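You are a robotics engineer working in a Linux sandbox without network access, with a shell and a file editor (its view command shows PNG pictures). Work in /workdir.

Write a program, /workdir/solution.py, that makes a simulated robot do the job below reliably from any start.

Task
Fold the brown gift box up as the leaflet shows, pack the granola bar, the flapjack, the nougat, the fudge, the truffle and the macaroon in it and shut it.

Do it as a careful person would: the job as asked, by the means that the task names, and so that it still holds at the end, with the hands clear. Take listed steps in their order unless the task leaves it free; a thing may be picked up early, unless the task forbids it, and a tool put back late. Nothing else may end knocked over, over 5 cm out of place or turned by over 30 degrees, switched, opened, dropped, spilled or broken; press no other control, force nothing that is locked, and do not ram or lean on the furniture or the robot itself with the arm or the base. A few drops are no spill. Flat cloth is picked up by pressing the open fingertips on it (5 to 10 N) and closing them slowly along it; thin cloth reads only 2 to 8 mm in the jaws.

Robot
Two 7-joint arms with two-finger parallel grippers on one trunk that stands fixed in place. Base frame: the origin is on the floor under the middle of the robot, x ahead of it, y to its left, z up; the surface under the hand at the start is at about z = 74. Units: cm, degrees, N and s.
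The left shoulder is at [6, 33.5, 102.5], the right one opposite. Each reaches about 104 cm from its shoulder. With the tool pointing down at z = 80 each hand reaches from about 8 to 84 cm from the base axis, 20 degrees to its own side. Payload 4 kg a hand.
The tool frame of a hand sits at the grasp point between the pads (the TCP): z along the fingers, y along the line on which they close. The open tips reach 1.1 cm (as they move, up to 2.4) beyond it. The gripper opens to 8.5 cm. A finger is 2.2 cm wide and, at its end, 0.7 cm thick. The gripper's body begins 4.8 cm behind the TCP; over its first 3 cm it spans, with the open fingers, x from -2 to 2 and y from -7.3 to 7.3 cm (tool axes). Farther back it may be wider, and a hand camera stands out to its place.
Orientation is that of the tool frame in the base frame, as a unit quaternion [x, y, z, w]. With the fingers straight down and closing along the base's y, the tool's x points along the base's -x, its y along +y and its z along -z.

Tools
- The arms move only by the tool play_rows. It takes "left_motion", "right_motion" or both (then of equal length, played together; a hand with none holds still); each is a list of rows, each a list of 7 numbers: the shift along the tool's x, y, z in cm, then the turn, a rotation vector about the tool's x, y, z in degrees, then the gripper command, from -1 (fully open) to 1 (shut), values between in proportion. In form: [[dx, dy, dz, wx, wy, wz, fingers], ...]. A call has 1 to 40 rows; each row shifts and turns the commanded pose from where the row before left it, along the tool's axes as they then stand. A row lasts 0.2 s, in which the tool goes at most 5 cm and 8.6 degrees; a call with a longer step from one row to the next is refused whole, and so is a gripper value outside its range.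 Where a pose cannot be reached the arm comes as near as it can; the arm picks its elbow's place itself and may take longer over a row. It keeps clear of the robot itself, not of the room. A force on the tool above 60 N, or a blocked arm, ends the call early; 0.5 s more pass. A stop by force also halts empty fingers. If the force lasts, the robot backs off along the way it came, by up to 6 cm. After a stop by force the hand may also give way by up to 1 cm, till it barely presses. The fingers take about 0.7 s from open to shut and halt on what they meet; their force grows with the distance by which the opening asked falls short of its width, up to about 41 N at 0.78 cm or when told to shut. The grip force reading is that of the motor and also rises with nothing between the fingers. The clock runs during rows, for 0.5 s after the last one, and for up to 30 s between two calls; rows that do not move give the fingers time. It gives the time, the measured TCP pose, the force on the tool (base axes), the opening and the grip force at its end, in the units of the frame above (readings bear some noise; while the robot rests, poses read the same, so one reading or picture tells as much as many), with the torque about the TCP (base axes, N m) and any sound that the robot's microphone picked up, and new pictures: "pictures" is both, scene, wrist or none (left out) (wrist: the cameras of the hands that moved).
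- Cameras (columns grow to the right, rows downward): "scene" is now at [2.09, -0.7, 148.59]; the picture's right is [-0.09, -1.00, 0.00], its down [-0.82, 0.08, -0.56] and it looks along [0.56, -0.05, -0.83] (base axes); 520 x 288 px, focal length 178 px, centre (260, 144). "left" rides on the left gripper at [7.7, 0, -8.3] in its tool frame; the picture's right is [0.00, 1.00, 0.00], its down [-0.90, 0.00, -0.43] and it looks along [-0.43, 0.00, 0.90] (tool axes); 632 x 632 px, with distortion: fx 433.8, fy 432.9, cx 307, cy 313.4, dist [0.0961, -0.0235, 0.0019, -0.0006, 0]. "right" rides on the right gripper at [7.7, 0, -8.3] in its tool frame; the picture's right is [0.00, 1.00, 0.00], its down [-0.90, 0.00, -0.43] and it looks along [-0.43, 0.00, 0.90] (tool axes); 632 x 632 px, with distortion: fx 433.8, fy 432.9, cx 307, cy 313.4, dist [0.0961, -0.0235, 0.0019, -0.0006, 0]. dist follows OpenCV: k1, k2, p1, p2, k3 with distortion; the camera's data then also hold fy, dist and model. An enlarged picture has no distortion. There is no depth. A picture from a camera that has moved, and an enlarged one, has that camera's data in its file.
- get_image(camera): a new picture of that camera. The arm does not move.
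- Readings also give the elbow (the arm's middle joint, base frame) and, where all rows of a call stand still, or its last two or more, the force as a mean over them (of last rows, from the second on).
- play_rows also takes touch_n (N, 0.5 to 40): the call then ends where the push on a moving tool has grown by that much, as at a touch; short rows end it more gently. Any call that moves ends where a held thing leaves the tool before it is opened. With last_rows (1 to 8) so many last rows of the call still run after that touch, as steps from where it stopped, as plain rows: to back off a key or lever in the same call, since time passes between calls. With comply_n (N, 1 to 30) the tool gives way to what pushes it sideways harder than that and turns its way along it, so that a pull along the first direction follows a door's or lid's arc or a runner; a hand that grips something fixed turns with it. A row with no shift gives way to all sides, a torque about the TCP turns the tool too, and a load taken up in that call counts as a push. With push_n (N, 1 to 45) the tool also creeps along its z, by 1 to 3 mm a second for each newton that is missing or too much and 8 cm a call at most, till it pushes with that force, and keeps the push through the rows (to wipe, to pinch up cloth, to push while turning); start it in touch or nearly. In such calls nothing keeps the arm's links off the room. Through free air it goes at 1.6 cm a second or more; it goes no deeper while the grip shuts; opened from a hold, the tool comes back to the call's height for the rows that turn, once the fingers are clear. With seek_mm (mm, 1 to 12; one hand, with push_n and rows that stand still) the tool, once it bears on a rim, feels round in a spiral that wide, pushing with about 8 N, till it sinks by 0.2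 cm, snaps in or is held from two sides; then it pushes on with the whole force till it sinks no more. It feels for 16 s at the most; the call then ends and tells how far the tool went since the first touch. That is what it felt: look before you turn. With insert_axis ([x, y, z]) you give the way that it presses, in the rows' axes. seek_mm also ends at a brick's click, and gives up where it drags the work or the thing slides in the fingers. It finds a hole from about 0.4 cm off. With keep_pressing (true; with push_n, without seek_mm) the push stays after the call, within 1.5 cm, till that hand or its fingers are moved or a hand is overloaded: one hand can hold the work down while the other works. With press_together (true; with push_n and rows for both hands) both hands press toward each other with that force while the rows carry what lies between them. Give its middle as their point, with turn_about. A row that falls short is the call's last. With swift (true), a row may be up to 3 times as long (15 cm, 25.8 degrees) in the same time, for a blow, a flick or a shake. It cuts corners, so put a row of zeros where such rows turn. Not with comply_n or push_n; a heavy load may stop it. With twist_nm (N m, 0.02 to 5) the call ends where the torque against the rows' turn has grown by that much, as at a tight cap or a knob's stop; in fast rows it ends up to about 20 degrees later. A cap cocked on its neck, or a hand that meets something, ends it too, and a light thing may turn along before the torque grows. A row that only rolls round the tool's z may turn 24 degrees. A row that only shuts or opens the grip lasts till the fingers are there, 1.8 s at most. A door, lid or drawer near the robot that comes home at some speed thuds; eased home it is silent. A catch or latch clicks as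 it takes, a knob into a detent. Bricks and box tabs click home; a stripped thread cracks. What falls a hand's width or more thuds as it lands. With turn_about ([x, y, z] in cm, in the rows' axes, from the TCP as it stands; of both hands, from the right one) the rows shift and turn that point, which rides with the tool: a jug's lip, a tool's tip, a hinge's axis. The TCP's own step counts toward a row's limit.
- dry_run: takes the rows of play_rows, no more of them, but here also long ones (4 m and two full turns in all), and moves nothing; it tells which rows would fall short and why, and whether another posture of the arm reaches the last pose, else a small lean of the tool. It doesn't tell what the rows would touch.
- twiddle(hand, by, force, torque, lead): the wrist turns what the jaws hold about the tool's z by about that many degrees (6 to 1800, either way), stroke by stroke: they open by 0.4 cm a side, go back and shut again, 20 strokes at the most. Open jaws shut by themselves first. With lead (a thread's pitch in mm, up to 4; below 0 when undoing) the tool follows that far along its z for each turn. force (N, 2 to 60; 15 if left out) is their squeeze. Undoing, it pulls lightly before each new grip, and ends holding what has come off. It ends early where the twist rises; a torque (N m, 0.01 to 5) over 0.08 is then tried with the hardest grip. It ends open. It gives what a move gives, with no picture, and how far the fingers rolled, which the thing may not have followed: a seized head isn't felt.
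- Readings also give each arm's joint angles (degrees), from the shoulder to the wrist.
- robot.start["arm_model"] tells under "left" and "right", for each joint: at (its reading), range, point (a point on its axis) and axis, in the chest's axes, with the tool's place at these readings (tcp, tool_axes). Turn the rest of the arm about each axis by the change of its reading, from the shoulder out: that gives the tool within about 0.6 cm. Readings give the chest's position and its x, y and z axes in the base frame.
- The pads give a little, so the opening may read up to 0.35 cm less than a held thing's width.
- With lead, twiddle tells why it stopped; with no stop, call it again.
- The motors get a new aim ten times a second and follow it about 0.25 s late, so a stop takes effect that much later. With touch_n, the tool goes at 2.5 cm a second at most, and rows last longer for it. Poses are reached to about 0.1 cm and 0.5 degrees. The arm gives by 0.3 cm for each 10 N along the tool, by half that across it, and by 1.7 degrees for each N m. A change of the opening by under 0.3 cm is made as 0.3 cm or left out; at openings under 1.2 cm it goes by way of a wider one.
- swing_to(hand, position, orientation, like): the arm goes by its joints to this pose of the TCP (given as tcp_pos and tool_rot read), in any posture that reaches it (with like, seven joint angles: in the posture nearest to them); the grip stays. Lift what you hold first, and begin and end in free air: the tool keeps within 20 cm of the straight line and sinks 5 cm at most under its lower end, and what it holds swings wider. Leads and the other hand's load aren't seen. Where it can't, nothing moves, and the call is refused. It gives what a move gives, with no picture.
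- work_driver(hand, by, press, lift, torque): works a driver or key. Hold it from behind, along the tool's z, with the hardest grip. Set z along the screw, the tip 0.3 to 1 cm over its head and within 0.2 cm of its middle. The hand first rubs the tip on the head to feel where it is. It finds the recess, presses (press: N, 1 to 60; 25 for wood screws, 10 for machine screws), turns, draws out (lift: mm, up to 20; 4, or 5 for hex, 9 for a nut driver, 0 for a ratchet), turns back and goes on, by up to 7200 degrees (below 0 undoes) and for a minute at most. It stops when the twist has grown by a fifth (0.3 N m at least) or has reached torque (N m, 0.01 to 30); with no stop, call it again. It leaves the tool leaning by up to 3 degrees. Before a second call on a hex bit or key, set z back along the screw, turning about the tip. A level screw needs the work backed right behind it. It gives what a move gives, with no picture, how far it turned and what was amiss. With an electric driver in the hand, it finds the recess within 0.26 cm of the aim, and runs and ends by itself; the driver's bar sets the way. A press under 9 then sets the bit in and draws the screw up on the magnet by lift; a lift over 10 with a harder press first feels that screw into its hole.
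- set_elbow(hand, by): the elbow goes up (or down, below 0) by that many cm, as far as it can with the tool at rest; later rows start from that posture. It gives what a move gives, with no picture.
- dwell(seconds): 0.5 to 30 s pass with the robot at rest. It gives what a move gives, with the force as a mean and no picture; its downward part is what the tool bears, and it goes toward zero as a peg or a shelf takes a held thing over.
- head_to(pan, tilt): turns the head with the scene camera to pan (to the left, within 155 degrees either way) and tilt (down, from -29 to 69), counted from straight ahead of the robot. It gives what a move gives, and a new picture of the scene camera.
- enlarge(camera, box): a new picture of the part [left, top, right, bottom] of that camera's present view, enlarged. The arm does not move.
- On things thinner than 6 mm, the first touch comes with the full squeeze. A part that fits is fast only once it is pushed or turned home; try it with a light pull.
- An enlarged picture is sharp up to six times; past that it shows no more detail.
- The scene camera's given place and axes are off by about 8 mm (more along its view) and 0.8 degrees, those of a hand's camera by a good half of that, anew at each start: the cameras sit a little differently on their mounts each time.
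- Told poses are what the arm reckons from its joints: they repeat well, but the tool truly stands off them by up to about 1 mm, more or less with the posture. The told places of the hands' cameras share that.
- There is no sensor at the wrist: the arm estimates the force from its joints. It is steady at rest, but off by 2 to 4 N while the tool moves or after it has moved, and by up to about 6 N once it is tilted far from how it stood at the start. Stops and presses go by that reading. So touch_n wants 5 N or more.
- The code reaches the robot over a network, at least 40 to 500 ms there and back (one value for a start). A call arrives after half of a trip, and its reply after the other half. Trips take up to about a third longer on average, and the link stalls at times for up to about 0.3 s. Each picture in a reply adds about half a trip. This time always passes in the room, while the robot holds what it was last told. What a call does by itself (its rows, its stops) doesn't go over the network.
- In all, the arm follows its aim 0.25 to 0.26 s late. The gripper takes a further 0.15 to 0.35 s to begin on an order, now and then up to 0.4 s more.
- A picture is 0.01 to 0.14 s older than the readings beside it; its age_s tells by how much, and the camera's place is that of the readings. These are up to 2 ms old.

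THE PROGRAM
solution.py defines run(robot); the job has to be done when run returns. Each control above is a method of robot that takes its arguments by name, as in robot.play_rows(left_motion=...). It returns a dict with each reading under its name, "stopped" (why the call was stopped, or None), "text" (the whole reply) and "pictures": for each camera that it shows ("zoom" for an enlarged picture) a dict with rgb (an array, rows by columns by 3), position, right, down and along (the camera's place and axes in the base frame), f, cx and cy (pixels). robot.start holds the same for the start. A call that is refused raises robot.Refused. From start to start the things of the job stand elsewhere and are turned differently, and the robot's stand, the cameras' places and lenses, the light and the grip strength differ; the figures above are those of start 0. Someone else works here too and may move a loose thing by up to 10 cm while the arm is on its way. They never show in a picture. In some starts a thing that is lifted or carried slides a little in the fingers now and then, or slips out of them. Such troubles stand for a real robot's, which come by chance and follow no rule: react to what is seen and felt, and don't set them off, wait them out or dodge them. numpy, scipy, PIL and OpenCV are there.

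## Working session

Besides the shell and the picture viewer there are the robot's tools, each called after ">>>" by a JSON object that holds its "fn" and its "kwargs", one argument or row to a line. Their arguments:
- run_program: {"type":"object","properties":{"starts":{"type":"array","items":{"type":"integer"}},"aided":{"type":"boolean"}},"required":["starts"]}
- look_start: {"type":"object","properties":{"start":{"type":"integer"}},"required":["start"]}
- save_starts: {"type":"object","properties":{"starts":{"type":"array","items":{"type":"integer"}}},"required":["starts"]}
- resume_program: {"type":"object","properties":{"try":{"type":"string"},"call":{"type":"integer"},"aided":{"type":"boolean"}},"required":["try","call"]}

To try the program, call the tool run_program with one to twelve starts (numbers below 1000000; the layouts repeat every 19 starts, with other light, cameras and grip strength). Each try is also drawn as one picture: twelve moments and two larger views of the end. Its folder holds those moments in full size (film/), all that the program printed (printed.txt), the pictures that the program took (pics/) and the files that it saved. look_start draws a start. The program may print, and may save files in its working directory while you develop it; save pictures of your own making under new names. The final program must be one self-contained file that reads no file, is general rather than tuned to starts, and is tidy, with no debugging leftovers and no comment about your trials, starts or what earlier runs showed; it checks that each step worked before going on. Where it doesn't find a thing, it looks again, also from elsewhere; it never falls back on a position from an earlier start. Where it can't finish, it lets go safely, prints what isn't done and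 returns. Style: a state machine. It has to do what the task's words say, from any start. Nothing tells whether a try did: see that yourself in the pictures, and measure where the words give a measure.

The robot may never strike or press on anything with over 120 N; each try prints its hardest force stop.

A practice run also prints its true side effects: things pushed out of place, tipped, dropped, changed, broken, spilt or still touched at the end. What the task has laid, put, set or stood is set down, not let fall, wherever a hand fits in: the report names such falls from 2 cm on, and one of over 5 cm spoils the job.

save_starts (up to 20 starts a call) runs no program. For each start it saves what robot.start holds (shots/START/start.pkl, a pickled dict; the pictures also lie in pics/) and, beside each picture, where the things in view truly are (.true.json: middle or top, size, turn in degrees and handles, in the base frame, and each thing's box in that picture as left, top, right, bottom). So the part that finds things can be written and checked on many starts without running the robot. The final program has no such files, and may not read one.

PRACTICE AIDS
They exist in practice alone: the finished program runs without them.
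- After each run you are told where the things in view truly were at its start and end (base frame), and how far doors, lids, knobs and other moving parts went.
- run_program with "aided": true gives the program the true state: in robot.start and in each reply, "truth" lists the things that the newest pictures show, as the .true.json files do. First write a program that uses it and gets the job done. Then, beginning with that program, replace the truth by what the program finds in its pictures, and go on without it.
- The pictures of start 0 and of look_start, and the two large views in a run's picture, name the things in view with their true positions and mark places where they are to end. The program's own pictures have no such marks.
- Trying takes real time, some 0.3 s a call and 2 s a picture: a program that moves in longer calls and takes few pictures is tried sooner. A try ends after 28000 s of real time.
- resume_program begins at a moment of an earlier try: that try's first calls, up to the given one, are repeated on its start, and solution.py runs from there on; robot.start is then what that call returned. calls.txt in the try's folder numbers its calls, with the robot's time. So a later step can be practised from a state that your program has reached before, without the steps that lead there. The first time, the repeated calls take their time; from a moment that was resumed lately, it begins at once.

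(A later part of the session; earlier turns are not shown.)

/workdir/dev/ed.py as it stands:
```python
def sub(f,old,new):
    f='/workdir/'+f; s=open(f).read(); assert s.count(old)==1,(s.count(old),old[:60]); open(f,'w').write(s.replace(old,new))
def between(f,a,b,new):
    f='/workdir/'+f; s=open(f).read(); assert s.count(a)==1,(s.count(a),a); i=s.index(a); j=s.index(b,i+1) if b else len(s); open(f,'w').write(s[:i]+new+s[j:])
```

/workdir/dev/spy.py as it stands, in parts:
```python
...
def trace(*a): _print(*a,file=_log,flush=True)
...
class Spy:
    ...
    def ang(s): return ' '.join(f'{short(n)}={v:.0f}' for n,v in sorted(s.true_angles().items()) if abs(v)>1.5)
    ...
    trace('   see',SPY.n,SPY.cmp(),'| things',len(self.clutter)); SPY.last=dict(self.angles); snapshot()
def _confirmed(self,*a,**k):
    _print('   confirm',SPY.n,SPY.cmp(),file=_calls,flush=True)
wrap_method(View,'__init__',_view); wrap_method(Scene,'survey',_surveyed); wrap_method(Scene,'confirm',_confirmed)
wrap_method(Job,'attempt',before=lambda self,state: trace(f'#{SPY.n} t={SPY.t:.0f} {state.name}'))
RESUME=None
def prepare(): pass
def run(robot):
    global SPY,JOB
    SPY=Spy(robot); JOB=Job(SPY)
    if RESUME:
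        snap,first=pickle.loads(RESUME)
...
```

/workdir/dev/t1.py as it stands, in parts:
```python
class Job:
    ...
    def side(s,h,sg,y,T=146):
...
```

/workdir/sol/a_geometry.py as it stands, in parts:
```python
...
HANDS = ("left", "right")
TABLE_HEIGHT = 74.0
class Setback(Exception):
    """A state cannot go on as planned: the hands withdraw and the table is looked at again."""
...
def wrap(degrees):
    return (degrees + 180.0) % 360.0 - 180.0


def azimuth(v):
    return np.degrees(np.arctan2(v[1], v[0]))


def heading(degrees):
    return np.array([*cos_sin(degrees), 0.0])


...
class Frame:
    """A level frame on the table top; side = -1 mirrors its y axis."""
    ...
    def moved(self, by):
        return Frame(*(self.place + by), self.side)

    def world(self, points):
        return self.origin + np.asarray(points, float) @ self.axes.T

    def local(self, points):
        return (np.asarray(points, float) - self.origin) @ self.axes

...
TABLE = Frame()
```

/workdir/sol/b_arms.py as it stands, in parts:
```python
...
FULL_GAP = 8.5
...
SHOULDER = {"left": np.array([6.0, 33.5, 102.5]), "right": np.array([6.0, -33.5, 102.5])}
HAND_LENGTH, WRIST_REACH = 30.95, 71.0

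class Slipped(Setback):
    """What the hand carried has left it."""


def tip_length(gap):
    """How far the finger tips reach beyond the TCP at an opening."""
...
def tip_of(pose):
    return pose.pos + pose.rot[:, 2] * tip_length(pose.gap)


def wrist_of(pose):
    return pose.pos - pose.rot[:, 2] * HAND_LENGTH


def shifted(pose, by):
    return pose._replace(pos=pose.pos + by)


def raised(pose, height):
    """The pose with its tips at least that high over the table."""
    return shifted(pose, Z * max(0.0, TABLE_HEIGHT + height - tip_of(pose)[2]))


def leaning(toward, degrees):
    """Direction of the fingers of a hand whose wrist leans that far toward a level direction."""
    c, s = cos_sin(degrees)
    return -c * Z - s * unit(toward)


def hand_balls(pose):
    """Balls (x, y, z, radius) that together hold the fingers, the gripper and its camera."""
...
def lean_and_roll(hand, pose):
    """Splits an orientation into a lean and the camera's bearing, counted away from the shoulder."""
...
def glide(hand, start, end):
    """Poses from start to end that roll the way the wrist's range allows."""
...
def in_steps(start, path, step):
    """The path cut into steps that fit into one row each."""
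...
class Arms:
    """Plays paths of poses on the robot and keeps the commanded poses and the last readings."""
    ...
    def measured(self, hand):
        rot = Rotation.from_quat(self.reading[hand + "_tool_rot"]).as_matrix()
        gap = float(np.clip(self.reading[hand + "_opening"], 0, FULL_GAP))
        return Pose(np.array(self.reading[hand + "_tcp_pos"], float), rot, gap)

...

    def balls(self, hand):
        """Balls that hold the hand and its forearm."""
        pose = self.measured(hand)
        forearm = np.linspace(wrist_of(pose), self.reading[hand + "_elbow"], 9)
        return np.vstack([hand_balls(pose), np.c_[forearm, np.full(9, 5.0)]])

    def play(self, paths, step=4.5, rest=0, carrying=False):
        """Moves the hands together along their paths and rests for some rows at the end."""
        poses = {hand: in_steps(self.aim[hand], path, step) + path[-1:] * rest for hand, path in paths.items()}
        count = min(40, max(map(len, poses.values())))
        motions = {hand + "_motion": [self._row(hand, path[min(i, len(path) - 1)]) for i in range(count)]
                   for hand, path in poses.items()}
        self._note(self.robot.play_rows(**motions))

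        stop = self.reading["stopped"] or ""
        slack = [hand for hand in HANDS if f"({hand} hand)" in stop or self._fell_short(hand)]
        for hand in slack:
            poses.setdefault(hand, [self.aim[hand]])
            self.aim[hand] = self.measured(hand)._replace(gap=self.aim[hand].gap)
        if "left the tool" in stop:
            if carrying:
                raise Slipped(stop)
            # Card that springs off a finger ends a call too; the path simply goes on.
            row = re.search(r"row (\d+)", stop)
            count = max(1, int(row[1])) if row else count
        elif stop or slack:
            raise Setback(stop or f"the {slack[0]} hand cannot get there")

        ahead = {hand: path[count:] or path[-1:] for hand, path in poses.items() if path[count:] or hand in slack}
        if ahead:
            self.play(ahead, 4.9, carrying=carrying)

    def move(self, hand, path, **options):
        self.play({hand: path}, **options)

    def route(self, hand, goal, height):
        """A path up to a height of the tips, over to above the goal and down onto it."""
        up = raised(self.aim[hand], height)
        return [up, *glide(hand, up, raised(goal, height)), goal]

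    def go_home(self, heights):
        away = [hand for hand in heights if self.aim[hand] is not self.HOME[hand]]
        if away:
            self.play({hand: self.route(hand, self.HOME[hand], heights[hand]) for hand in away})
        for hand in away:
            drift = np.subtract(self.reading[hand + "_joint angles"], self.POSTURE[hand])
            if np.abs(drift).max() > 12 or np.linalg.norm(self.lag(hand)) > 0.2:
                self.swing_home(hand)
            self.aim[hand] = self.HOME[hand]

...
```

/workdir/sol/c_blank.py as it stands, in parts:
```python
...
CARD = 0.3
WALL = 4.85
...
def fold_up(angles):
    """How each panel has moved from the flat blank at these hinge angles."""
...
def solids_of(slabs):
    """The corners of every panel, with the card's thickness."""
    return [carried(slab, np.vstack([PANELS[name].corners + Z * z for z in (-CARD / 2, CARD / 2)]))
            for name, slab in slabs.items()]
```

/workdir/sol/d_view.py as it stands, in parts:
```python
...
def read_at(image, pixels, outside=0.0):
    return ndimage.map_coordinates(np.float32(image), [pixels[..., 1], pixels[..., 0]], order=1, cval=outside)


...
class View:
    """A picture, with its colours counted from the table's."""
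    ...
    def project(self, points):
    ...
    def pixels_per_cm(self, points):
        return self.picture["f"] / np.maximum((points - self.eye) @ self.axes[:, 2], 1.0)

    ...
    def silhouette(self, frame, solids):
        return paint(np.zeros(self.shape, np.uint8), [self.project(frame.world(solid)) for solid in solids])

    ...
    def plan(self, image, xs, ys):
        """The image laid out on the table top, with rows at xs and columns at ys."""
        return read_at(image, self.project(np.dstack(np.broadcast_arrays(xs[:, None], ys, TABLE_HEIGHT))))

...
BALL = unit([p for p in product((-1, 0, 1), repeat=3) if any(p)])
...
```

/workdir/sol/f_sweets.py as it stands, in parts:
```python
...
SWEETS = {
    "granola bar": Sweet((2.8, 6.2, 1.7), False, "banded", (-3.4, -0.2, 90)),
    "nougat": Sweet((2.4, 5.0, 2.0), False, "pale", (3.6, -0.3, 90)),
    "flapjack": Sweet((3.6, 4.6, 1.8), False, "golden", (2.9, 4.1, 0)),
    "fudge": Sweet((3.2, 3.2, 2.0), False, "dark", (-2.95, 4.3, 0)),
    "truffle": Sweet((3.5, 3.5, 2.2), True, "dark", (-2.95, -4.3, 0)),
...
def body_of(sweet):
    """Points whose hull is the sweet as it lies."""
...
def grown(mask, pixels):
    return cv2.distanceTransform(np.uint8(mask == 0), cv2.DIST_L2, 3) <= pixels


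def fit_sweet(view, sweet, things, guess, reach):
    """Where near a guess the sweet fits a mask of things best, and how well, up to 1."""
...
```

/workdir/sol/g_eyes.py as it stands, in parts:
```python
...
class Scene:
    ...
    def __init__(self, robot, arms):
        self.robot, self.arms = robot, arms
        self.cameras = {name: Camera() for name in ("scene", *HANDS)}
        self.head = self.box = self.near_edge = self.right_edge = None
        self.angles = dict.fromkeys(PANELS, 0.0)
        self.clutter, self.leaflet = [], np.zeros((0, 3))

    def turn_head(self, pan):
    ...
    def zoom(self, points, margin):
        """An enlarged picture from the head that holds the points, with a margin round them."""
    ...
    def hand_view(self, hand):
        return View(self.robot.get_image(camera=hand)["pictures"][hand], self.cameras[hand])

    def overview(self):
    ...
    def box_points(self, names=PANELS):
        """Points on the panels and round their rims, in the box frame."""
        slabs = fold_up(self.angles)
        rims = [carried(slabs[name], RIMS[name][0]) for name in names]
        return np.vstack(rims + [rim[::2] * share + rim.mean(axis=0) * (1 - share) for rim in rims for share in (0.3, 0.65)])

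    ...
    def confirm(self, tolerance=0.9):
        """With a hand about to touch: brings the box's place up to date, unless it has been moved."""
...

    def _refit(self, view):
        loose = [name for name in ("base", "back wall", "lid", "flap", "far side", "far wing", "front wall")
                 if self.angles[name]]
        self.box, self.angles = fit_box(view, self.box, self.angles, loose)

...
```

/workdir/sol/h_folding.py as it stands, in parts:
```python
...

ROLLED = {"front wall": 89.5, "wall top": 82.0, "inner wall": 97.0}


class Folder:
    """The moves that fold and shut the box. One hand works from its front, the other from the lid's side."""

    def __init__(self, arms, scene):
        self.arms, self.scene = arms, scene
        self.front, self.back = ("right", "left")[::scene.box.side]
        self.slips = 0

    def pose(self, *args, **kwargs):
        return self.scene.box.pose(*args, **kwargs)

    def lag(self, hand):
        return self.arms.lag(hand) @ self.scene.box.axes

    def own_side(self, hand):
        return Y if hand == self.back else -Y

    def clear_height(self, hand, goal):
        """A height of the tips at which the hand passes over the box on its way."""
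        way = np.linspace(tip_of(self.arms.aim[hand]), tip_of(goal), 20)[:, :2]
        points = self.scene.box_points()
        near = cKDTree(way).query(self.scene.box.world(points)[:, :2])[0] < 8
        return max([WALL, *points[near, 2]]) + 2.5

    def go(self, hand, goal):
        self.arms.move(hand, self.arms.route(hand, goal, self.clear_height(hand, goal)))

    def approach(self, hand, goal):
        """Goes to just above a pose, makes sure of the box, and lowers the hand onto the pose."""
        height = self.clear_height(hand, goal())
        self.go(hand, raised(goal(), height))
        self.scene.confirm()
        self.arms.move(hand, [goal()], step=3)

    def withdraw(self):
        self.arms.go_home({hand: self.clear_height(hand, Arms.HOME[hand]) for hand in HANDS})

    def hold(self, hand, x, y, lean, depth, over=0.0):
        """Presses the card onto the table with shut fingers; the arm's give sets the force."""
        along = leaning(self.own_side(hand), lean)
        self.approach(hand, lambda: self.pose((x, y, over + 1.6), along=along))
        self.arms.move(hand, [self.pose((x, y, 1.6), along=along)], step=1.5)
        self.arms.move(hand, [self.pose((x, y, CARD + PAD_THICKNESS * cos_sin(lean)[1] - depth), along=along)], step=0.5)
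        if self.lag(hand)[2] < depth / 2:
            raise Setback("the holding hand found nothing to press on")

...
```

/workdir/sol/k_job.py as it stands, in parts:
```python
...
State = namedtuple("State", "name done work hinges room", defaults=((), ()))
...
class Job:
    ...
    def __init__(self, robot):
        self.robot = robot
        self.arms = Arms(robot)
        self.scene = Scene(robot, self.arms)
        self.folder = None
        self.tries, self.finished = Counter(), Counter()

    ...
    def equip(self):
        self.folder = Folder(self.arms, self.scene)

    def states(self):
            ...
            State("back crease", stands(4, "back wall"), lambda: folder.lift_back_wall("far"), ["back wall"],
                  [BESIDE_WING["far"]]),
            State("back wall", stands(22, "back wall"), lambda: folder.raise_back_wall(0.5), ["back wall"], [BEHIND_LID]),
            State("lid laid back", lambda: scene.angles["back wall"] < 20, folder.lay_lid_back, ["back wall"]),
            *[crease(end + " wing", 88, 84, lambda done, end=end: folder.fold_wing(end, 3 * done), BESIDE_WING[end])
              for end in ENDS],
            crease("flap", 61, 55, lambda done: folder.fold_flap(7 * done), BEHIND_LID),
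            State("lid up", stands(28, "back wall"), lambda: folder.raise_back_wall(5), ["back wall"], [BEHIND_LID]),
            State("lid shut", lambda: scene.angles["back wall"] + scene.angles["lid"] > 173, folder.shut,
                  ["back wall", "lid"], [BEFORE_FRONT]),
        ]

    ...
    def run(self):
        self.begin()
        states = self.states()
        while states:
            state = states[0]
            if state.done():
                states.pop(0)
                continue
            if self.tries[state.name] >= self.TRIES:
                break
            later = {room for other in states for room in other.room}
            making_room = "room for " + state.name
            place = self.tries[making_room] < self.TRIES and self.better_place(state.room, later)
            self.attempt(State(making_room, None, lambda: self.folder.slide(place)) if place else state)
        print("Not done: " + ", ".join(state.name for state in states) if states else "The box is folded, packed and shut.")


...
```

```bash
cd /workdir && cp -r sol tmp/sol_043 && python3 - <<'E'
exec(open('dev/ed.py').read())
# arms
sub('sol/b_arms.py','''class Slipped(Setback):
    """What the hand carried has left it."""


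''','')
sub('sol/b_arms.py','''    def balls(self, hand):''','''    def holds(self, hand):
        """Whether something keeps the fingers from the opening asked."""
        return self.measured(hand).gap > self.aim[hand].gap + 0.1 and self.reading[hand + "_finger_force"] > 1.2

    def balls(self, hand):''')
sub('sol/b_arms.py','''rest=0, carrying=False):''','''rest=0, carrying=False, **stops):''')
sub('sol/b_arms.py','''self.robot.play_rows(**motions))''','''self.robot.play_rows(**motions, **stops))''')
sub('sol/b_arms.py','''            if carrying:
                raise Slipped(stop)
''','''            if carrying and not all(map(self.holds, paths)):
                raise Setback("it slipped out of the fingers")
''')
sub('sol/b_arms.py','''4.9, carrying=carrying)''','''4.9, carrying=carrying, **stops)''')
sub('sol/b_arms.py','''    def route(self''','''    def set_gap(self, hand, gap):
        self.move(hand, [self.aim[hand]._replace(gap=min(gap, FULL_GAP))], rest=2)

    def route(self''')
# worker base
sub('sol/h_folding.py','''ROLLED = {"front wall": 89.5, "wall top": 82.0, "inner wall": 97.0}


class Folder:
    """The moves that fold and shut the box. One hand works from its front, the other from the lid's side."""

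    def __init__(self, arms, scene):
        self.arms, self.scene = arms, scene
''','''ROLLED = {"front wall": 89.5, "wall top": 82.0, "inner wall": 97.0}


class Worker:
    """Takes the hands to and from their work, over whatever stands of the box."""

    def __init__(self, arms, scene):
        self.arms, self.scene = arms, scene

    def clear_height(self, hand, goal):
        """A height of the tips at which the hand passes over the box on its way."""
        way = np.linspace(tip_of(self.arms.aim[hand]), tip_of(goal), 20)[:, :2]
        points = self.scene.box_points()
        near = cKDTree(way).query(self.scene.box.world(points)[:, :2])[0] < 8
        return max([WALL, *points[near, 2]]) + 2.5

    def go(self, hand, goal):
        self.arms.move(hand, self.arms.route(hand, goal, self.clear_height(hand, goal)))

    def withdraw(self):
        self.arms.go_home({hand: self.clear_height(hand, Arms.HOME[hand]) for hand in HANDS})


class Folder(Worker):
    """The moves that fold and shut the box. One hand works from its front, the other from the lid's side."""

    def __init__(self, arms, scene):
        super().__init__(arms, scene)
''')
s=open('sol/h_folding.py').read()
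i=s.index('    def clear_height',s.index('class Folder')); j=s.index('    def approach'); s=s[:i]+s[j:]
i=s.index('    def withdraw',s.index('class Folder')); j=s.index('    def hold(self'); s=s[:i]+s[j:]
open('sol/h_folding.py','w').write(s)
# scene
sub('sol/g_eyes.py','''        self.clutter, self.leaflet = [], np.zeros((0, 3))
''','''        self.clutter, self.sweets, self.leaflet = [], {}, np.zeros((0, 3))
''')
sub('sol/g_eyes.py','''        return View(self.robot.get_image(camera=hand)["pictures"][hand], self.cameras[hand])
''','''        fingers = hand_balls(self.arms.measured(hand))[:6] + (0, 0, 0, 0.4)
        return View(self.robot.get_image(camera=hand)["pictures"][hand], self.cameras[hand], fingers)
''')
sub('sol/g_eyes.py','''    def _refit(self, view):''','''    def find_sweets(self):
        """Takes a close look at each small thing on the table, to tell which sweet it is."""
        fits, view = [], None
        for lump in self.clutter:
            middle = lump.mean(axis=0)
            if view is None or read_at(np.ones(view.shape), view.project(middle + 5 * BALL)).min() < 1:
                view = self.zoom(lump, 4)
            fits += name_sweets(view, self.things_in(view), Frame(*middle[:2]), np.ptp(lump, axis=0).max() / 2)
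        self.sweets = {name: place for _, name, place in sorted(fits, key=lambda fit: fit[0])}

    def things_in(self, view):
        """The pixels that show neither table nor box."""
        box = view.silhouette(self.box, solids_of(fold_up(self.angles)))
        return view.open & ~view.table & ~grown(box, 0.4 * view.pixels_per_cm(self.box.origin))

    def _refit(self, view):''')
open('sol/f_sweets.py','a').write('''def name_sweets(view, things, guess, reach):
    """The sweets that show near a guess, each as (score, name, place); a thing is what fits it best."""
    fits = [(score, name, place) for name, sweet in SWEETS.items()
            for place, score in [fit_sweet(view, sweet, things, guess, reach)] if score > 0.5]
    return [(score, name, place) for score, name, place in fits
            if not any(better > score and np.linalg.norm(other.origin - place.origin) < 2 for better, _, other in fits)]


''')
open('sol/i_packing.py','w').write('''# ---------------------------------------------------------------------------------- packing

class Grip(namedtuple("Grip", "hand width camera lean spare")):
    """A way to hold a sweet, with the camera's side in the sweet's frame and the jaws' spare opening."""

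    def pose(self, place, floor=0.0):
        along = leaning(self.camera, self.lean)
        tip = Z * (floor + 1.1 + 0.012 * abs(self.lean)) + 0.65 * along
        return place.pose(tip, self.width - 0.35, self.camera, along)

    def opened(self, place, floor=0.0):
        return self.pose(place, floor)._replace(gap=min(self.width + self.spare, FULL_GAP))


def grips_for(sweet):
    turns = range(0, 360, 30 if sweet.cupped else 90)
    return [Grip(hand, sweet.size[turn % 180 == 0], heading(turn), lean, spare)
            for hand, turn, lean, spare in product(HANDS, turns, (0, -10, 10, -20, 20, -32, 32), (2.4, 1.3))]


class Packer(Worker):
    """The moves that take the sweets into the box, in a grip too light to dent them."""

    def obstacles(self, name):
        """Points on everything that the hand and this sweet have to keep clear of."""
        scene = self.scene
        wall = TABLE.world([(x, scene.right_edge, z) for x in range(30, 90, 3) for z in range(0, 40, 3)])
        others = [place.world(body_of(SWEETS[other])) for other, place in scene.sweets.items() if other != name]
        packed = [self.slot(other).world(body_of(SWEETS[other])) for other in self.packed]
        return np.vstack([scene.box.world(scene.box_points()), scene.leaflet, wall, *others, *packed])

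    def slot(self, name, turn=0):
        x, y, across = SWEETS[name].slot
        return Frame(*self.scene.box.world((x, y, 0))[:2], self.scene.box.yaw + across + turn)

    @staticmethod
    def strain(hand, pose, tree):
        """What speaks against a pose: the reach, the wrist's roll, the other arm, and things in the way."""
        reach = np.linalg.norm(wrist_of(pose) - SHOULDER[hand])
        roll = abs(lean_and_roll(hand, pose)[1] - azimuth(pose.pos - SHOULDER[hand]))
        crossing = -pose.pos[1] * np.sign(SHOULDER[hand][1])
        balls = hand_balls(pose)
        clearance = np.min(tree.query(balls[:, :3])[0] - balls[:, 3])
        return (0.01 * reach + 2 * max(0, reach - WRIST_REACH + 1) + 0.003 * roll + 0.08 * max(0, roll - 110)
                + 0.2 * max(0, crossing - 12) + 0.3 * max(0, 1 - clearance) + 5 * max(0, -clearance))

    def choose(self, name, targets):
        """The easiest grip for taking a sweet to one of the targets, as (strain, grip, the target's key)."""
        points = self.obstacles(name)
        tree = cKDTree(points[points[:, 2] > TABLE_HEIGHT + CARD])
        place = self.scene.sweets[name]
        plans = []
        for grip in grips_for(SWEETS[name]):
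            cost = self.strain(grip.hand, grip.opened(place), tree) + 0.02 * abs(grip.lean) + 0.3 * (2.4 - grip.spare)
            plans += [(cost + self.strain(grip.hand, grip._replace(spare=0.8).opened(target, floor), tree), grip, key)
                      for key, (target, floor) in targets.items() if cost < 6]
        return min(plans, key=lambda plan: plan[0], default=(np.inf, None, None))

    def pack(self, name):
        scene = self.scene
        scene.find_sweets()
        if name not in scene.sweets:
            raise Setback("it is not in sight")
        strain, grip, turn = self.choose(name, {turn: (self.slot(name, turn), CARD) for turn in self.turns(name)})
        trace(f"   plan {strain:.1f}", grip, turn, scene.sweets[name].place, list(scene.sweets))
        if strain > 6:
            raise Setback("no grip is free")
        self.pick_up(name, grip)
        self.carry(name, grip, lambda: grip.pose(self.slot(name, turn), CARD))
        self.set_down(grip, grip.pose(self.slot(name, turn), CARD))
        self.packed.append(name)

    @staticmethod
    def turns(name):
        sweet = SWEETS[name]
        return range(0, 360, 30 if sweet.cupped else 90 if sweet.size[0] == sweet.size[1] else 180)

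    def pick_up(self, name, grip):
        arms, scene, hand = self.arms, self.scene, grip.hand
        planned = scene.sweets[name]
        self.go(hand, raised(grip.opened(planned), 6.5)._replace(gap=FULL_GAP))
        view = scene.hand_view(hand)
        place, score = fit_sweet(view, SWEETS[name], scene.things_in(view), planned, 2.5)
        place = min((place.moved((0, 0, turn)) for turn in self.turns(name)), key=lambda p: abs(wrap(p.yaw - planned.yaw)))
        trace(f"   hover {score:.2f}", wrap(place.place - planned.place))
        if score < 0.5 or abs(wrap(place.yaw - planned.yaw)) > 15:
            raise Setback("it has been moved")
        scene.sweets[name] = place
        arms.move(hand, [raised(grip.opened(place), 6), raised(grip.opened(place), 3)], rest=1)
        arms.move(hand, [grip.opened(place)], step=0.4, touch_n=8)
        for squeeze in (0.35, 0.67):
            arms.set_gap(hand, grip.width - squeeze)
            if arms.holds(hand):
                return
        arms.set_gap(hand, grip.width + 1)
        raise Setback("the fingers closed on nothing")

    def skim(self, name, hand, path):
        """The path in short steps, each just high enough for the hand and the sweet in it."""
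        points = self.obstacles(name)
        poses = in_steps(self.arms.aim[hand], path, 1.5)
        radius = np.hypot(*SWEETS[name].size[:2]) / 2 + 1
        lifts = []
        for pose in poses:
            balls = np.vstack([hand_balls(pose), (*tip_of(pose) + Z * (radius - 0.8), radius)])
            below = np.linalg.norm(points[:, None, :2] - balls[:, :2], axis=2) < balls[:, 3]
            lifts.append(np.max(below * (points[:, None, 2] + balls[:, 3] - balls[:, 2] + 0.8)))
        lifts = ndimage.maximum_filter1d(np.maximum(lifts, 1.2), 3)
        return [shifted(pose, Z * lift) for pose, lift in zip([self.arms.aim[hand], *poses], [lifts[0], *lifts])]

    def carry(self, name, grip, goal):
        arms, hand, box = self.arms, grip.hand, self.scene.box
        start, end = arms.aim[hand], goal()._replace(gap=arms.aim[hand].gap)
        x, y, _ = box.local(start.pos)
        gate = end._replace(pos=box.world((min(x, 15), np.clip(y, -14, 2), box.local(start.pos)[2])))
        arms.move(hand, self.skim(name, hand, [*glide(hand, start, gate), end]), step=2, carrying=True)

    def set_down(self, grip, pose):
        arms, hand = self.arms, grip.hand
        self.scene.confirm()
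        self.scene.hand_view(hand)
        arms.move(hand, [pose._replace(gap=arms.aim[hand].gap)], step=0.5, carrying=True, touch_n=8)
        if not arms.holds(hand):
            raise Setback("it slipped out of the fingers")
        arms.set_gap(hand, grip.width + 0.8)
        arms.move(hand, [raised(arms.aim[hand], 3), raised(arms.aim[hand], 12)], step=1.5)
        self.scene.hand_view(hand)


''')
sub('sol/k_job.py','''        self.folder = None
''','''        self.folder = self.packer = None
''')
sub('sol/k_job.py','''        self.folder = Folder(self.arms, self.scene)
''','''        self.folder, self.packer = Folder(self.arms, self.scene), Packer(self.arms, self.scene)
        self.packer.packed = []
''')
sub('sol/k_job.py','''            State("lid shut"''','''            *[State(name, lambda name=name: name in self.packer.packed, lambda name=name: self.packer.pack(name))
              for name in SWEETS],
            State("lid shut"''')
sub('sol/k_job.py','''            place = self.tries[making_room] < self.TRIES and''','''            place = state.name not in SWEETS and self.tries[making_room] < self.TRIES and''')
# spy: log the sweets
sub('dev/spy.py',''',s.ang(),'STOP\'''',''',s.ang() if not s.sweet else s.sw(s.sweet,b),'j7',[round(r[h+'_joint angles'][6]) for h in HANDS],'STOP\'''')
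sub('dev/spy.py','''    last={}
''','''    last={}; sweet=None
    def sw(s,n,b):
        k=s.fresh.get(n)
        return f"S{b.local(k['centre']).round(1)} {wrap(k['yaw']-b.yaw):.0f} t{k['tilt']}" if k else 'S?'
''')
sub('dev/spy.py','''before=lambda self,state: trace(f'#{SPY.n} t={SPY.t:.0f} {state.name}'))''','''before=_before,after=_after)''')
sub('dev/spy.py','''def _confirmed''','''def _before(self,state):
    trace(f'#{SPY.n} t={SPY.t:.0f} {state.name}'); SPY.sweet=state.name if state.name in SWEETS else None
def _after(self,state):
    if SPY.sweet: trace('   now',SPY.sw(SPY.sweet,JOB.scene.box))
def _confirmed''')
open('dev/x2.py','w').write('''def prepare():
    old=JOB.states
    JOB.states=lambda: [s for s in old() if s.name=='cameras' or s.name in SWEETS]
    Job.TRIES=3; Job.better_place=lambda *a:None
''')
E
dev/mk dev/x2.py
```

```text
(no output)
```

>>> {"fn": "run_program", "kwargs": {
  "starts": [1,2,5,17],
  "aided": true
}}

```text
start 1: the program ran to its end; ended at 264 s after 154 calls; force stops 0; side effects: none; picture: runs/044_start1/film.png
truly, at the start (base frame, cm): brown gift box middle [38.4, 9.8, 74.1], turned -11.0 degrees; granola bar middle [65.6, 0.0, 74.8], turned 79.0 degrees; brown gift box inside top [38.5, 10.0, 74.3], turned -11.0 degrees; flapjack middle [62.7, 7.0, 74.9], turned 118.0 degrees; nougat middle [51.4, -21.5, 75.0], turned 146.0 degrees; fudge middle [63.6, 13.9, 75.0], turned 74.0 degrees; truffle middle [66.8, -17.5, 75.1], turned 87.0 degrees; macaroon middle [57.3, -1.0, 75.1], turned 61.0 degrees; brown gift box back wall middle [40.4, 20.2, 74.1], turned to -0.0 degrees (shut 90.0, open 0.0); brown gift box right back ear middle [51.3, 18.0, 74.1], turned to 0.0 degrees (shut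 90.0, open 0.0); brown gift box right side middle [49.3, 7.7, 74.1], turned to 0.0 degrees (shut 90.0, open 0.0); brown gift box inner wall middle [35.4, -5.9, 74.1], turned to 0.0 degrees (shut 90.0, open 0.0); brown gift box right front ear middle [47.2, -2.8, 74.1], turned to -0.0 degrees (shut 90.0, open 0.0); brown gift box wall top middle [35.9, -3.3, 74.1], turned to -0.0 degrees (shut 90.0, open 0.0); brown gift box lid middle [42.3, 30.1, 74.1], turned to 0.0 degrees (shut 90.0, open 0.0); brown gift box left back ear middle [29.6, 22.2, 74.1], turned to 0.0 degrees (shut 90.0, open 0.0)
truly, at the end (base frame, cm): brown gift box middle [38.4, 9.8, 74.1], turned -11.0 degrees; granola bar middle [34.9, 10.4, 75.1], turned 78.0 degrees; brown gift box inside top [38.5, 10.0, 74.3], turned -11.0 degrees; flapjack middle [41.9, 13.2, 75.2], turned -12.0 degrees; nougat middle [41.9, 9.0, 75.3], turned 78.0 degrees; fudge middle [36.3, 14.6, 75.3], turned -12.0 degrees; truffle middle [34.7, 6.3, 75.4], turned 165.0 degrees; macaroon middle [40.4, 5.1, 75.4], turned 80.0 degrees; brown gift box lid flap middle [44.2, 39.5, 74.1], turned to -0.0 degrees (shut 90.0, open 0.0); brown gift box lid middle [42.3, 30.1, 74.1], turned to -0.0 degrees (shut 90.0, open 0.0); brown gift box right lid wing middle [52.3, 28.5, 74.1], turned to 0.0 degrees (shut 90.0, open 0.0); brown gift box left lid wing middle [32.5, 32.3, 74.1], turned to 0.0 degrees (shut 90.0, open 0.0); brown gift box back wall middle [40.4, 20.2, 74.1], turned to 0.0 degrees (shut 90.0, open 0.0); brown gift box right back ear middle [51.3, 18.0, 74.1], turned to 0.0 degrees (shut 90.0, open 0.0); brown gift box left back ear middle [29.6, 22.2, 74.1], turned to 0.0 degrees (shut 90.0, open 0.0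); brown gift box inner wall middle [35.4, -5.9, 74.2], turned to -0.0 degrees (shut 90.0, open 0.0)
truly, parts that move: brown gift box back wall turns from 90 (shut) to 0 (open) degrees: -0 at the start, -0 to -0 on the way, 0 at the end; brown gift box right back ear turns from 90 (shut) to 0 (open) degrees: 0 at the start, 0 to 0 on the way, 0 at the end; brown gift box right side turns from 90 (shut) to 0 (open) degrees: 0 at the start, 0 to 0 on the way, 0 at the end; brown gift box inner wall turns from 90 (shut) to 0 (open) degrees: 0 at the start, 0 to 0 on the way, -0 at the end; brown gift box right front ear turns from 90 (shut) to 0 (open) degrees: -0 at the start, -0 to -0 on the way, 0 at the end; brown gift box wall top turns from 90 (shut) to 0 (open) degrees: -0 at the start, -0 to -0 on the way, -0 at the end; brown gift box lid turns from 90 (shut) to 0 (open) degrees: 0 at the start, 0 to 0 on the way, -0 at the end; brown gift box left back ear turns from 90 (shut) to 0 (open) degrees: 0 at the start, 0 to 0 on the way, 0 at the end

start 2: the program ran to its end; ended at 186 s after 134 calls; force stops 0; side effects: gift truffle broken; gift truffle is still touched; picture: runs/044_start2/film.png
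truly, at the start (base frame, cm): brown gift box middle [35.4, -0.5, 74.1], turned 10.0 degrees; granola bar middle [57.8, 30.8, 74.8], turned 80.0 degrees; brown gift box inside top [35.4, -0.3, 74.3], turned 10.0 degrees; flapjack middle [59.4, 8.2, 74.9], turned 75.0 degrees; nougat middle [67.3, 10.6, 75.0], turned -22.0 degrees; fudge middle [53.7, 15.1, 75.0], turned -148.0 degrees; truffle middle [60.4, -20.3, 75.1], turned 72.0 degrees; macaroon middle [62.7, -7.5, 75.1], turned 87.0 degrees; brown gift box right front ear middle [48.2, -9.1, 74.1], turned to -0.0 degrees (shut 90.0, open 0.0); brown gift box wall top middle [37.8, -13.6, 74.1], turned to -0.0 degrees (shut 90.0, open 0.0); brown gift box front wall middle [37.3, -10.9, 74.1], turned to -0.0 degrees (shut 90.0, open 0.0); brown gift box inner wall middle [38.3, -16.3, 74.1], turned to 0.0 degrees (shut 90.0, open 0.0); brown gift box right lid wing middle [41.7, 21.9, 74.1], turned to 0.0 degrees (shut 90.0, open 0.0); brown gift box right side middle [46.3, 1.4, 74.1], turned to 0.0 degrees (shut 90.0, open 0.0); brown gift box lid flap middle [30.1, 29.3, 74.1], turned to 0.0 degrees (shut 90.0, open 0.0); brown gift box lid middle [31.8, 19.8, 74.1], turned to -0.0 degrees (shut 90.0, open 0.0)
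truly, at the end (base frame, cm): brown gift box middle [35.4, -0.5, 74.1], turned 10.0 degrees; granola bar middle [32.2, -1.1, 75.1], turned 100.0 degrees; brown gift box inside top [35.4, -0.3, 74.3], turned 10.0 degrees; flapjack middle [37.5, 3.9, 75.2], turned 9.0 degrees; nougat middle [39.2, 0.0, 75.3], turned -80.0 degrees; fudge middle [31.7, 3.4, 75.3], turned -170.0 degrees; truffle middle [44.8, -31.0, 98.7], turned 75.0 degrees; macaroon middle [62.7, -7.5, 75.1], turned 87.0 degrees; brown gift box right lid wing middle [41.7, 21.9, 74.2], turned to 0.0 degrees (shut 90.0, open 0.0); brown gift box inner wall middle [38.3, -16.3, 74.2], turned to -0.0 degrees (shut 90.0, open 0.0); brown gift box lid flap middle [30.1, 29.3, 74.1], turned to 0.0 degrees (shut 90.0, open 0.0); brown gift box wall top middle [37.8, -13.6, 74.2], turned to -0.0 degrees (shut 90.0, open 0.0); brown gift box front wall middle [37.3, -10.9, 74.1], turned to 0.0 degrees (shut 90.0, open 0.0); brown gift box lid middle [31.8, 19.8, 74.2], turned to -0.0 degrees (shut 90.0, open 0.0); brown gift box right front ear middle [48.2, -9.1, 74.2], turned to 0.0 degrees (shut 90.0, open 0.0); brown gift box left front ear middle [26.5, -13.0, 74.2], turned to -0.0 degrees (shut 90.0, open 0.0)
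truly, parts that move: brown gift box right front ear turns from 90 (shut) to 0 (open) degrees: -0 at the start, -0 to -0 on the way, 0 at the end; brown gift box wall top turns from 90 (shut) to 0 (open) degrees: -0 at the start, -0 to -0 on the way, -0 at the end; brown gift box front wall turns from 90 (shut) to 0 (open) degrees: -0 at the start, -0 to -0 on the way, 0 at the end; brown gift box inner wall turns from 90 (shut) to 0 (open) degrees: 0 at the start, 0 to 0 on the way, -0 at the end; brown gift box right lid wing turns from 90 (shut) to 0 (open) degrees: 0 at the start, 0 to 0 on the way, 0 at the end; brown gift box right side turns from 90 (shut) to 0 (open) degrees: 0 at the start, 0 to 0 on the way, 0 at the end; brown gift box lid flap turns from 90 (shut) to 0 (open) degrees: 0 at the start, 0 to 0 on the way, 0 at the end; brown gift box lid turns from 90 (shut) to 0 (open) degrees: -0 at the start, -0 to -0 on the way, -0 at the end

start 5: the program ran to its end; ended at 138 s after 80 calls; force stops 0; side effects: none; picture: runs/044_start5/film.png
truly, at the start (base frame, cm): brown gift box middle [39.6, -11.4, 74.1], turned -20.0 degrees; granola bar middle [63.2, 28.0, 74.8], turned -150.0 degrees; brown gift box inside top [39.7, -11.3, 74.3], turned -20.0 degrees; flapjack middle [60.2, 13.6, 74.9], turned 131.0 degrees; nougat middle [68.1, 19.3, 75.0], turned -165.0 degrees; fudge middle [67.0, 2.4, 75.0], turned 140.0 degrees; truffle middle [54.7, -22.8, 75.1], turned 6.0 degrees; macaroon middle [60.7, -11.3, 75.1], turned 177.0 degrees; brown gift box lid flap middle [49.7, 17.0, 74.1], turned to 0.0 degrees (shut 90.0, open 0.0); brown gift box lid middle [46.5, 8.0, 74.1], turned to 0.0 degrees (shut 90.0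, open 0.0); brown gift box left lid wing middle [37.2, 11.6, 74.1], turned to 0.0 degrees (shut 90.0, open 0.0); brown gift box right lid wing middle [56.1, 4.9, 74.1], turned to 0.0 degrees (shut 90.0, open 0.0); brown gift box right side middle [50.0, -15.2, 74.1], turned to 0.0 degrees (shut 90.0, open 0.0); brown gift box right front ear middle [46.4, -25.3, 74.1], turned to -0.0 degrees (shut 90.0, open 0.0); brown gift box front wall middle [36.1, -21.4, 74.1], turned to -0.0 degrees (shut 90.0, open 0.0); brown gift box right back ear middle [53.5, -5.2, 74.1], turned to 0.0 degrees (shut 90.0, open 0.0)
truly, at the end (base frame, cm): brown gift box middle [39.6, -11.4, 74.1], turned -20.0 degrees; granola bar middle [63.2, 28.0, 74.8], turned -150.0 degrees; brown gift box inside top [39.7, -11.3, 74.3], turned -20.0 degrees; flapjack middle [60.2, 13.6, 74.9], turned 131.0 degrees; nougat middle [68.1, 19.3, 75.0], turned -165.0 degrees; fudge middle [67.0, 2.4, 75.0], turned 140.0 degrees; truffle middle [54.7, -22.8, 75.1], turned 6.0 degrees; macaroon middle [60.7, -11.3, 75.1], turned 177.0 degrees; brown gift box right front ear middle [46.4, -25.3, 74.1], turned to -0.0 degrees (shut 90.0, open 0.0); brown gift box inner wall middle [34.3, -26.5, 74.1], turned to 0.0 degrees (shut 90.0, open 0.0); brown gift box wall top middle [35.2, -24.0, 74.1], turned to -0.0 degrees (shut 90.0, open 0.0); brown gift box front wall middle [36.1, -21.4, 74.1], turned to -0.0 degrees (shut 90.0, open 0.0); brown gift box right side middle [50.0, -15.2, 74.1], turned to 0.0 degrees (shut 90.0, open 0.0); brown gift box lid flap middle [49.7, 17.0, 74.1], turned to 0.0 degrees (shut 90.0, open 0.0); brown gift box left front ear middle [25.6, -17.9, 74.1], turned to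 -0.0 degrees (shut 90.0, open 0.0); brown gift box right back ear middle [53.5, -5.2, 74.1], turned to 0.0 degrees (shut 90.0, open 0.0)
truly, parts that move: brown gift box lid flap turns from 90 (shut) to 0 (open) degrees: 0 at the start, 0 to 0 on the way, 0 at the end; brown gift box lid turns from 90 (shut) to 0 (open) degrees: 0 at the start, 0 to 0 on the way, 0 at the end; brown gift box left lid wing turns from 90 (shut) to 0 (open) degrees: 0 at the start, 0 to 0 on the way, 0 at the end; brown gift box right lid wing turns from 90 (shut) to 0 (open) degrees: 0 at the start, 0 to 0 on the way, 0 at the end; brown gift box right side turns from 90 (shut) to 0 (open) degrees: 0 at the start, 0 to 0 on the way, 0 at the end; brown gift box right front ear turns from 90 (shut) to 0 (open) degrees: -0 at the start, -0 to -0 on the way, -0 at the end; brown gift box front wall turns from 90 (shut) to 0 (open) degrees: -0 at the start, -0 to -0 on the way, -0 at the end; brown gift box right back ear turns from 90 (shut) to 0 (open) degrees: 0 at the start, 0 to 0 on the way, 0 at the end

start 17: the program ran to its end; ended at 293 s after 166 calls; force stops 0; side effects: none; picture: runs/044_start17/film.png
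truly, at the start (base frame, cm): brown gift box middle [60.1, 1.0, 74.1], turned -17.0 degrees; granola bar middle [80.0, -17.1, 74.8], turned -2.0 degrees; brown gift box inside top [60.1, 1.1, 74.3], turned -17.0 degrees; flapjack middle [79.6, -1.5, 74.9], turned 173.0 degrees; nougat middle [71.1, -25.1, 75.0], turned -90.0 degrees; fudge middle [78.9, -10.0, 75.0], turned -110.0 degrees; truffle middle [60.3, -26.7, 75.1], turned 48.0 degrees; macaroon middle [69.4, -31.8, 75.1], turned 90.0 degrees; brown gift box left back ear middle [52.5, 14.2, 74.1], turned to 0.0 degrees (shut 90.0, open 0.0); brown gift box left lid wing middle [56.4, 23.9, 74.1], turned to 0.0 degrees (shut 90.0, open 0.0); brown gift box left side middle [49.4, 4.1, 74.1], turned to 0.0 degrees (shut 90.0, open 0.0); brown gift box back wall middle [63.1, 11.1, 74.1], turned to -0.0 degrees (shut 90.0, open 0.0); brown gift box lid middle [65.9, 20.8, 74.1], turned to 0.0 degrees (shut 90.0, open 0.0); brown gift box left front ear middle [46.4, -6.2, 74.1], turned to -0.0 degrees (shut 90.0, open 0.0); brown gift box lid flap middle [68.7, 30.0, 74.1], turned to 0.0 degrees (shut 90.0, open 0.0); brown gift box right back ear middle [73.6, 7.9, 74.1], turned to 0.0 degrees (shut 90.0, open 0.0)
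truly, at the end (base frame, cm): brown gift box middle [60.1, 1.0, 74.1], turned -17.0 degrees; granola bar middle [56.7, 2.1, 75.1], turned 74.0 degrees; brown gift box inside top [60.1, 1.1, 74.3], turned -17.0 degrees; flapjack middle [63.9, 4.1, 75.2], turned -17.0 degrees; nougat middle [63.6, -0.3, 75.3], turned -107.0 degrees; fudge middle [58.5, 6.0, 75.3], turned -17.0 degrees; truffle middle [56.0, -2.4, 75.4], turned 121.0 degrees; macaroon middle [61.8, -4.0, 75.4], turned 134.0 degrees; brown gift box left lid wing middle [56.4, 23.9, 74.2], turned to 0.0 degrees (shut 90.0, open 0.0); brown gift box inner wall middle [55.5, -14.4, 74.2], turned to -0.0 degrees (shut 90.0, open 0.0); brown gift box wall top middle [56.3, -11.8, 74.2], turned to -0.0 degrees (shut 90.0, open 0.0); brown gift box left front ear middle [46.4, -6.2, 74.2], turned to 0.0 degrees (shut 90.0, open 0.0); brown gift box front wall middle [57.1, -9.2, 74.2], turned to 0.0 degrees (shut 90.0, open 0.0); brown gift box left back ear middle [52.5, 14.2, 74.2], turned to 0.0 degrees (shut 90.0, open 0.0); brown gift box lid flap middle [68.7, 29.9, 74.1], turned to 0.0 degrees (shut 90.0, open 0.0); brown gift box lid middle [65.9, 20.7, 74.2], turned to -0.0 degrees (shut 90.0, open 0.0)
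truly, parts that move: brown gift box left back ear turns from 90 (shut) to 0 (open) degrees: 0 at the start, 0 to 0 on the way, 0 at the end; brown gift box left lid wing turns from 90 (shut) to 0 (open) degrees: 0 at the start, 0 to 0 on the way, 0 at the end; brown gift box left side turns from 90 (shut) to 0 (open) degrees: 0 at the start, 0 to 0 on the way, 0 at the end; brown gift box back wall turns from 90 (shut) to 0 (open) degrees: -0 at the start, -0 to -0 on the way, 0 at the end; brown gift box lid turns from 90 (shut) to 0 (open) degrees: 0 at the start, 0 to 0 on the way, -0 at the end; brown gift box left front ear turns from 90 (shut) to 0 (open) degrees: -0 at the start, -0 to -0 on the way, 0 at the end; brown gift box lid flap turns from 90 (shut) to 0 (open) degrees: 0 at the start, 0 to 0 on the way, 0 at the end; brown gift box right back ear turns from 90 (shut) to 0 (open) degrees: 0 at the start, 0 to 0 on the way, 0 at the end
```

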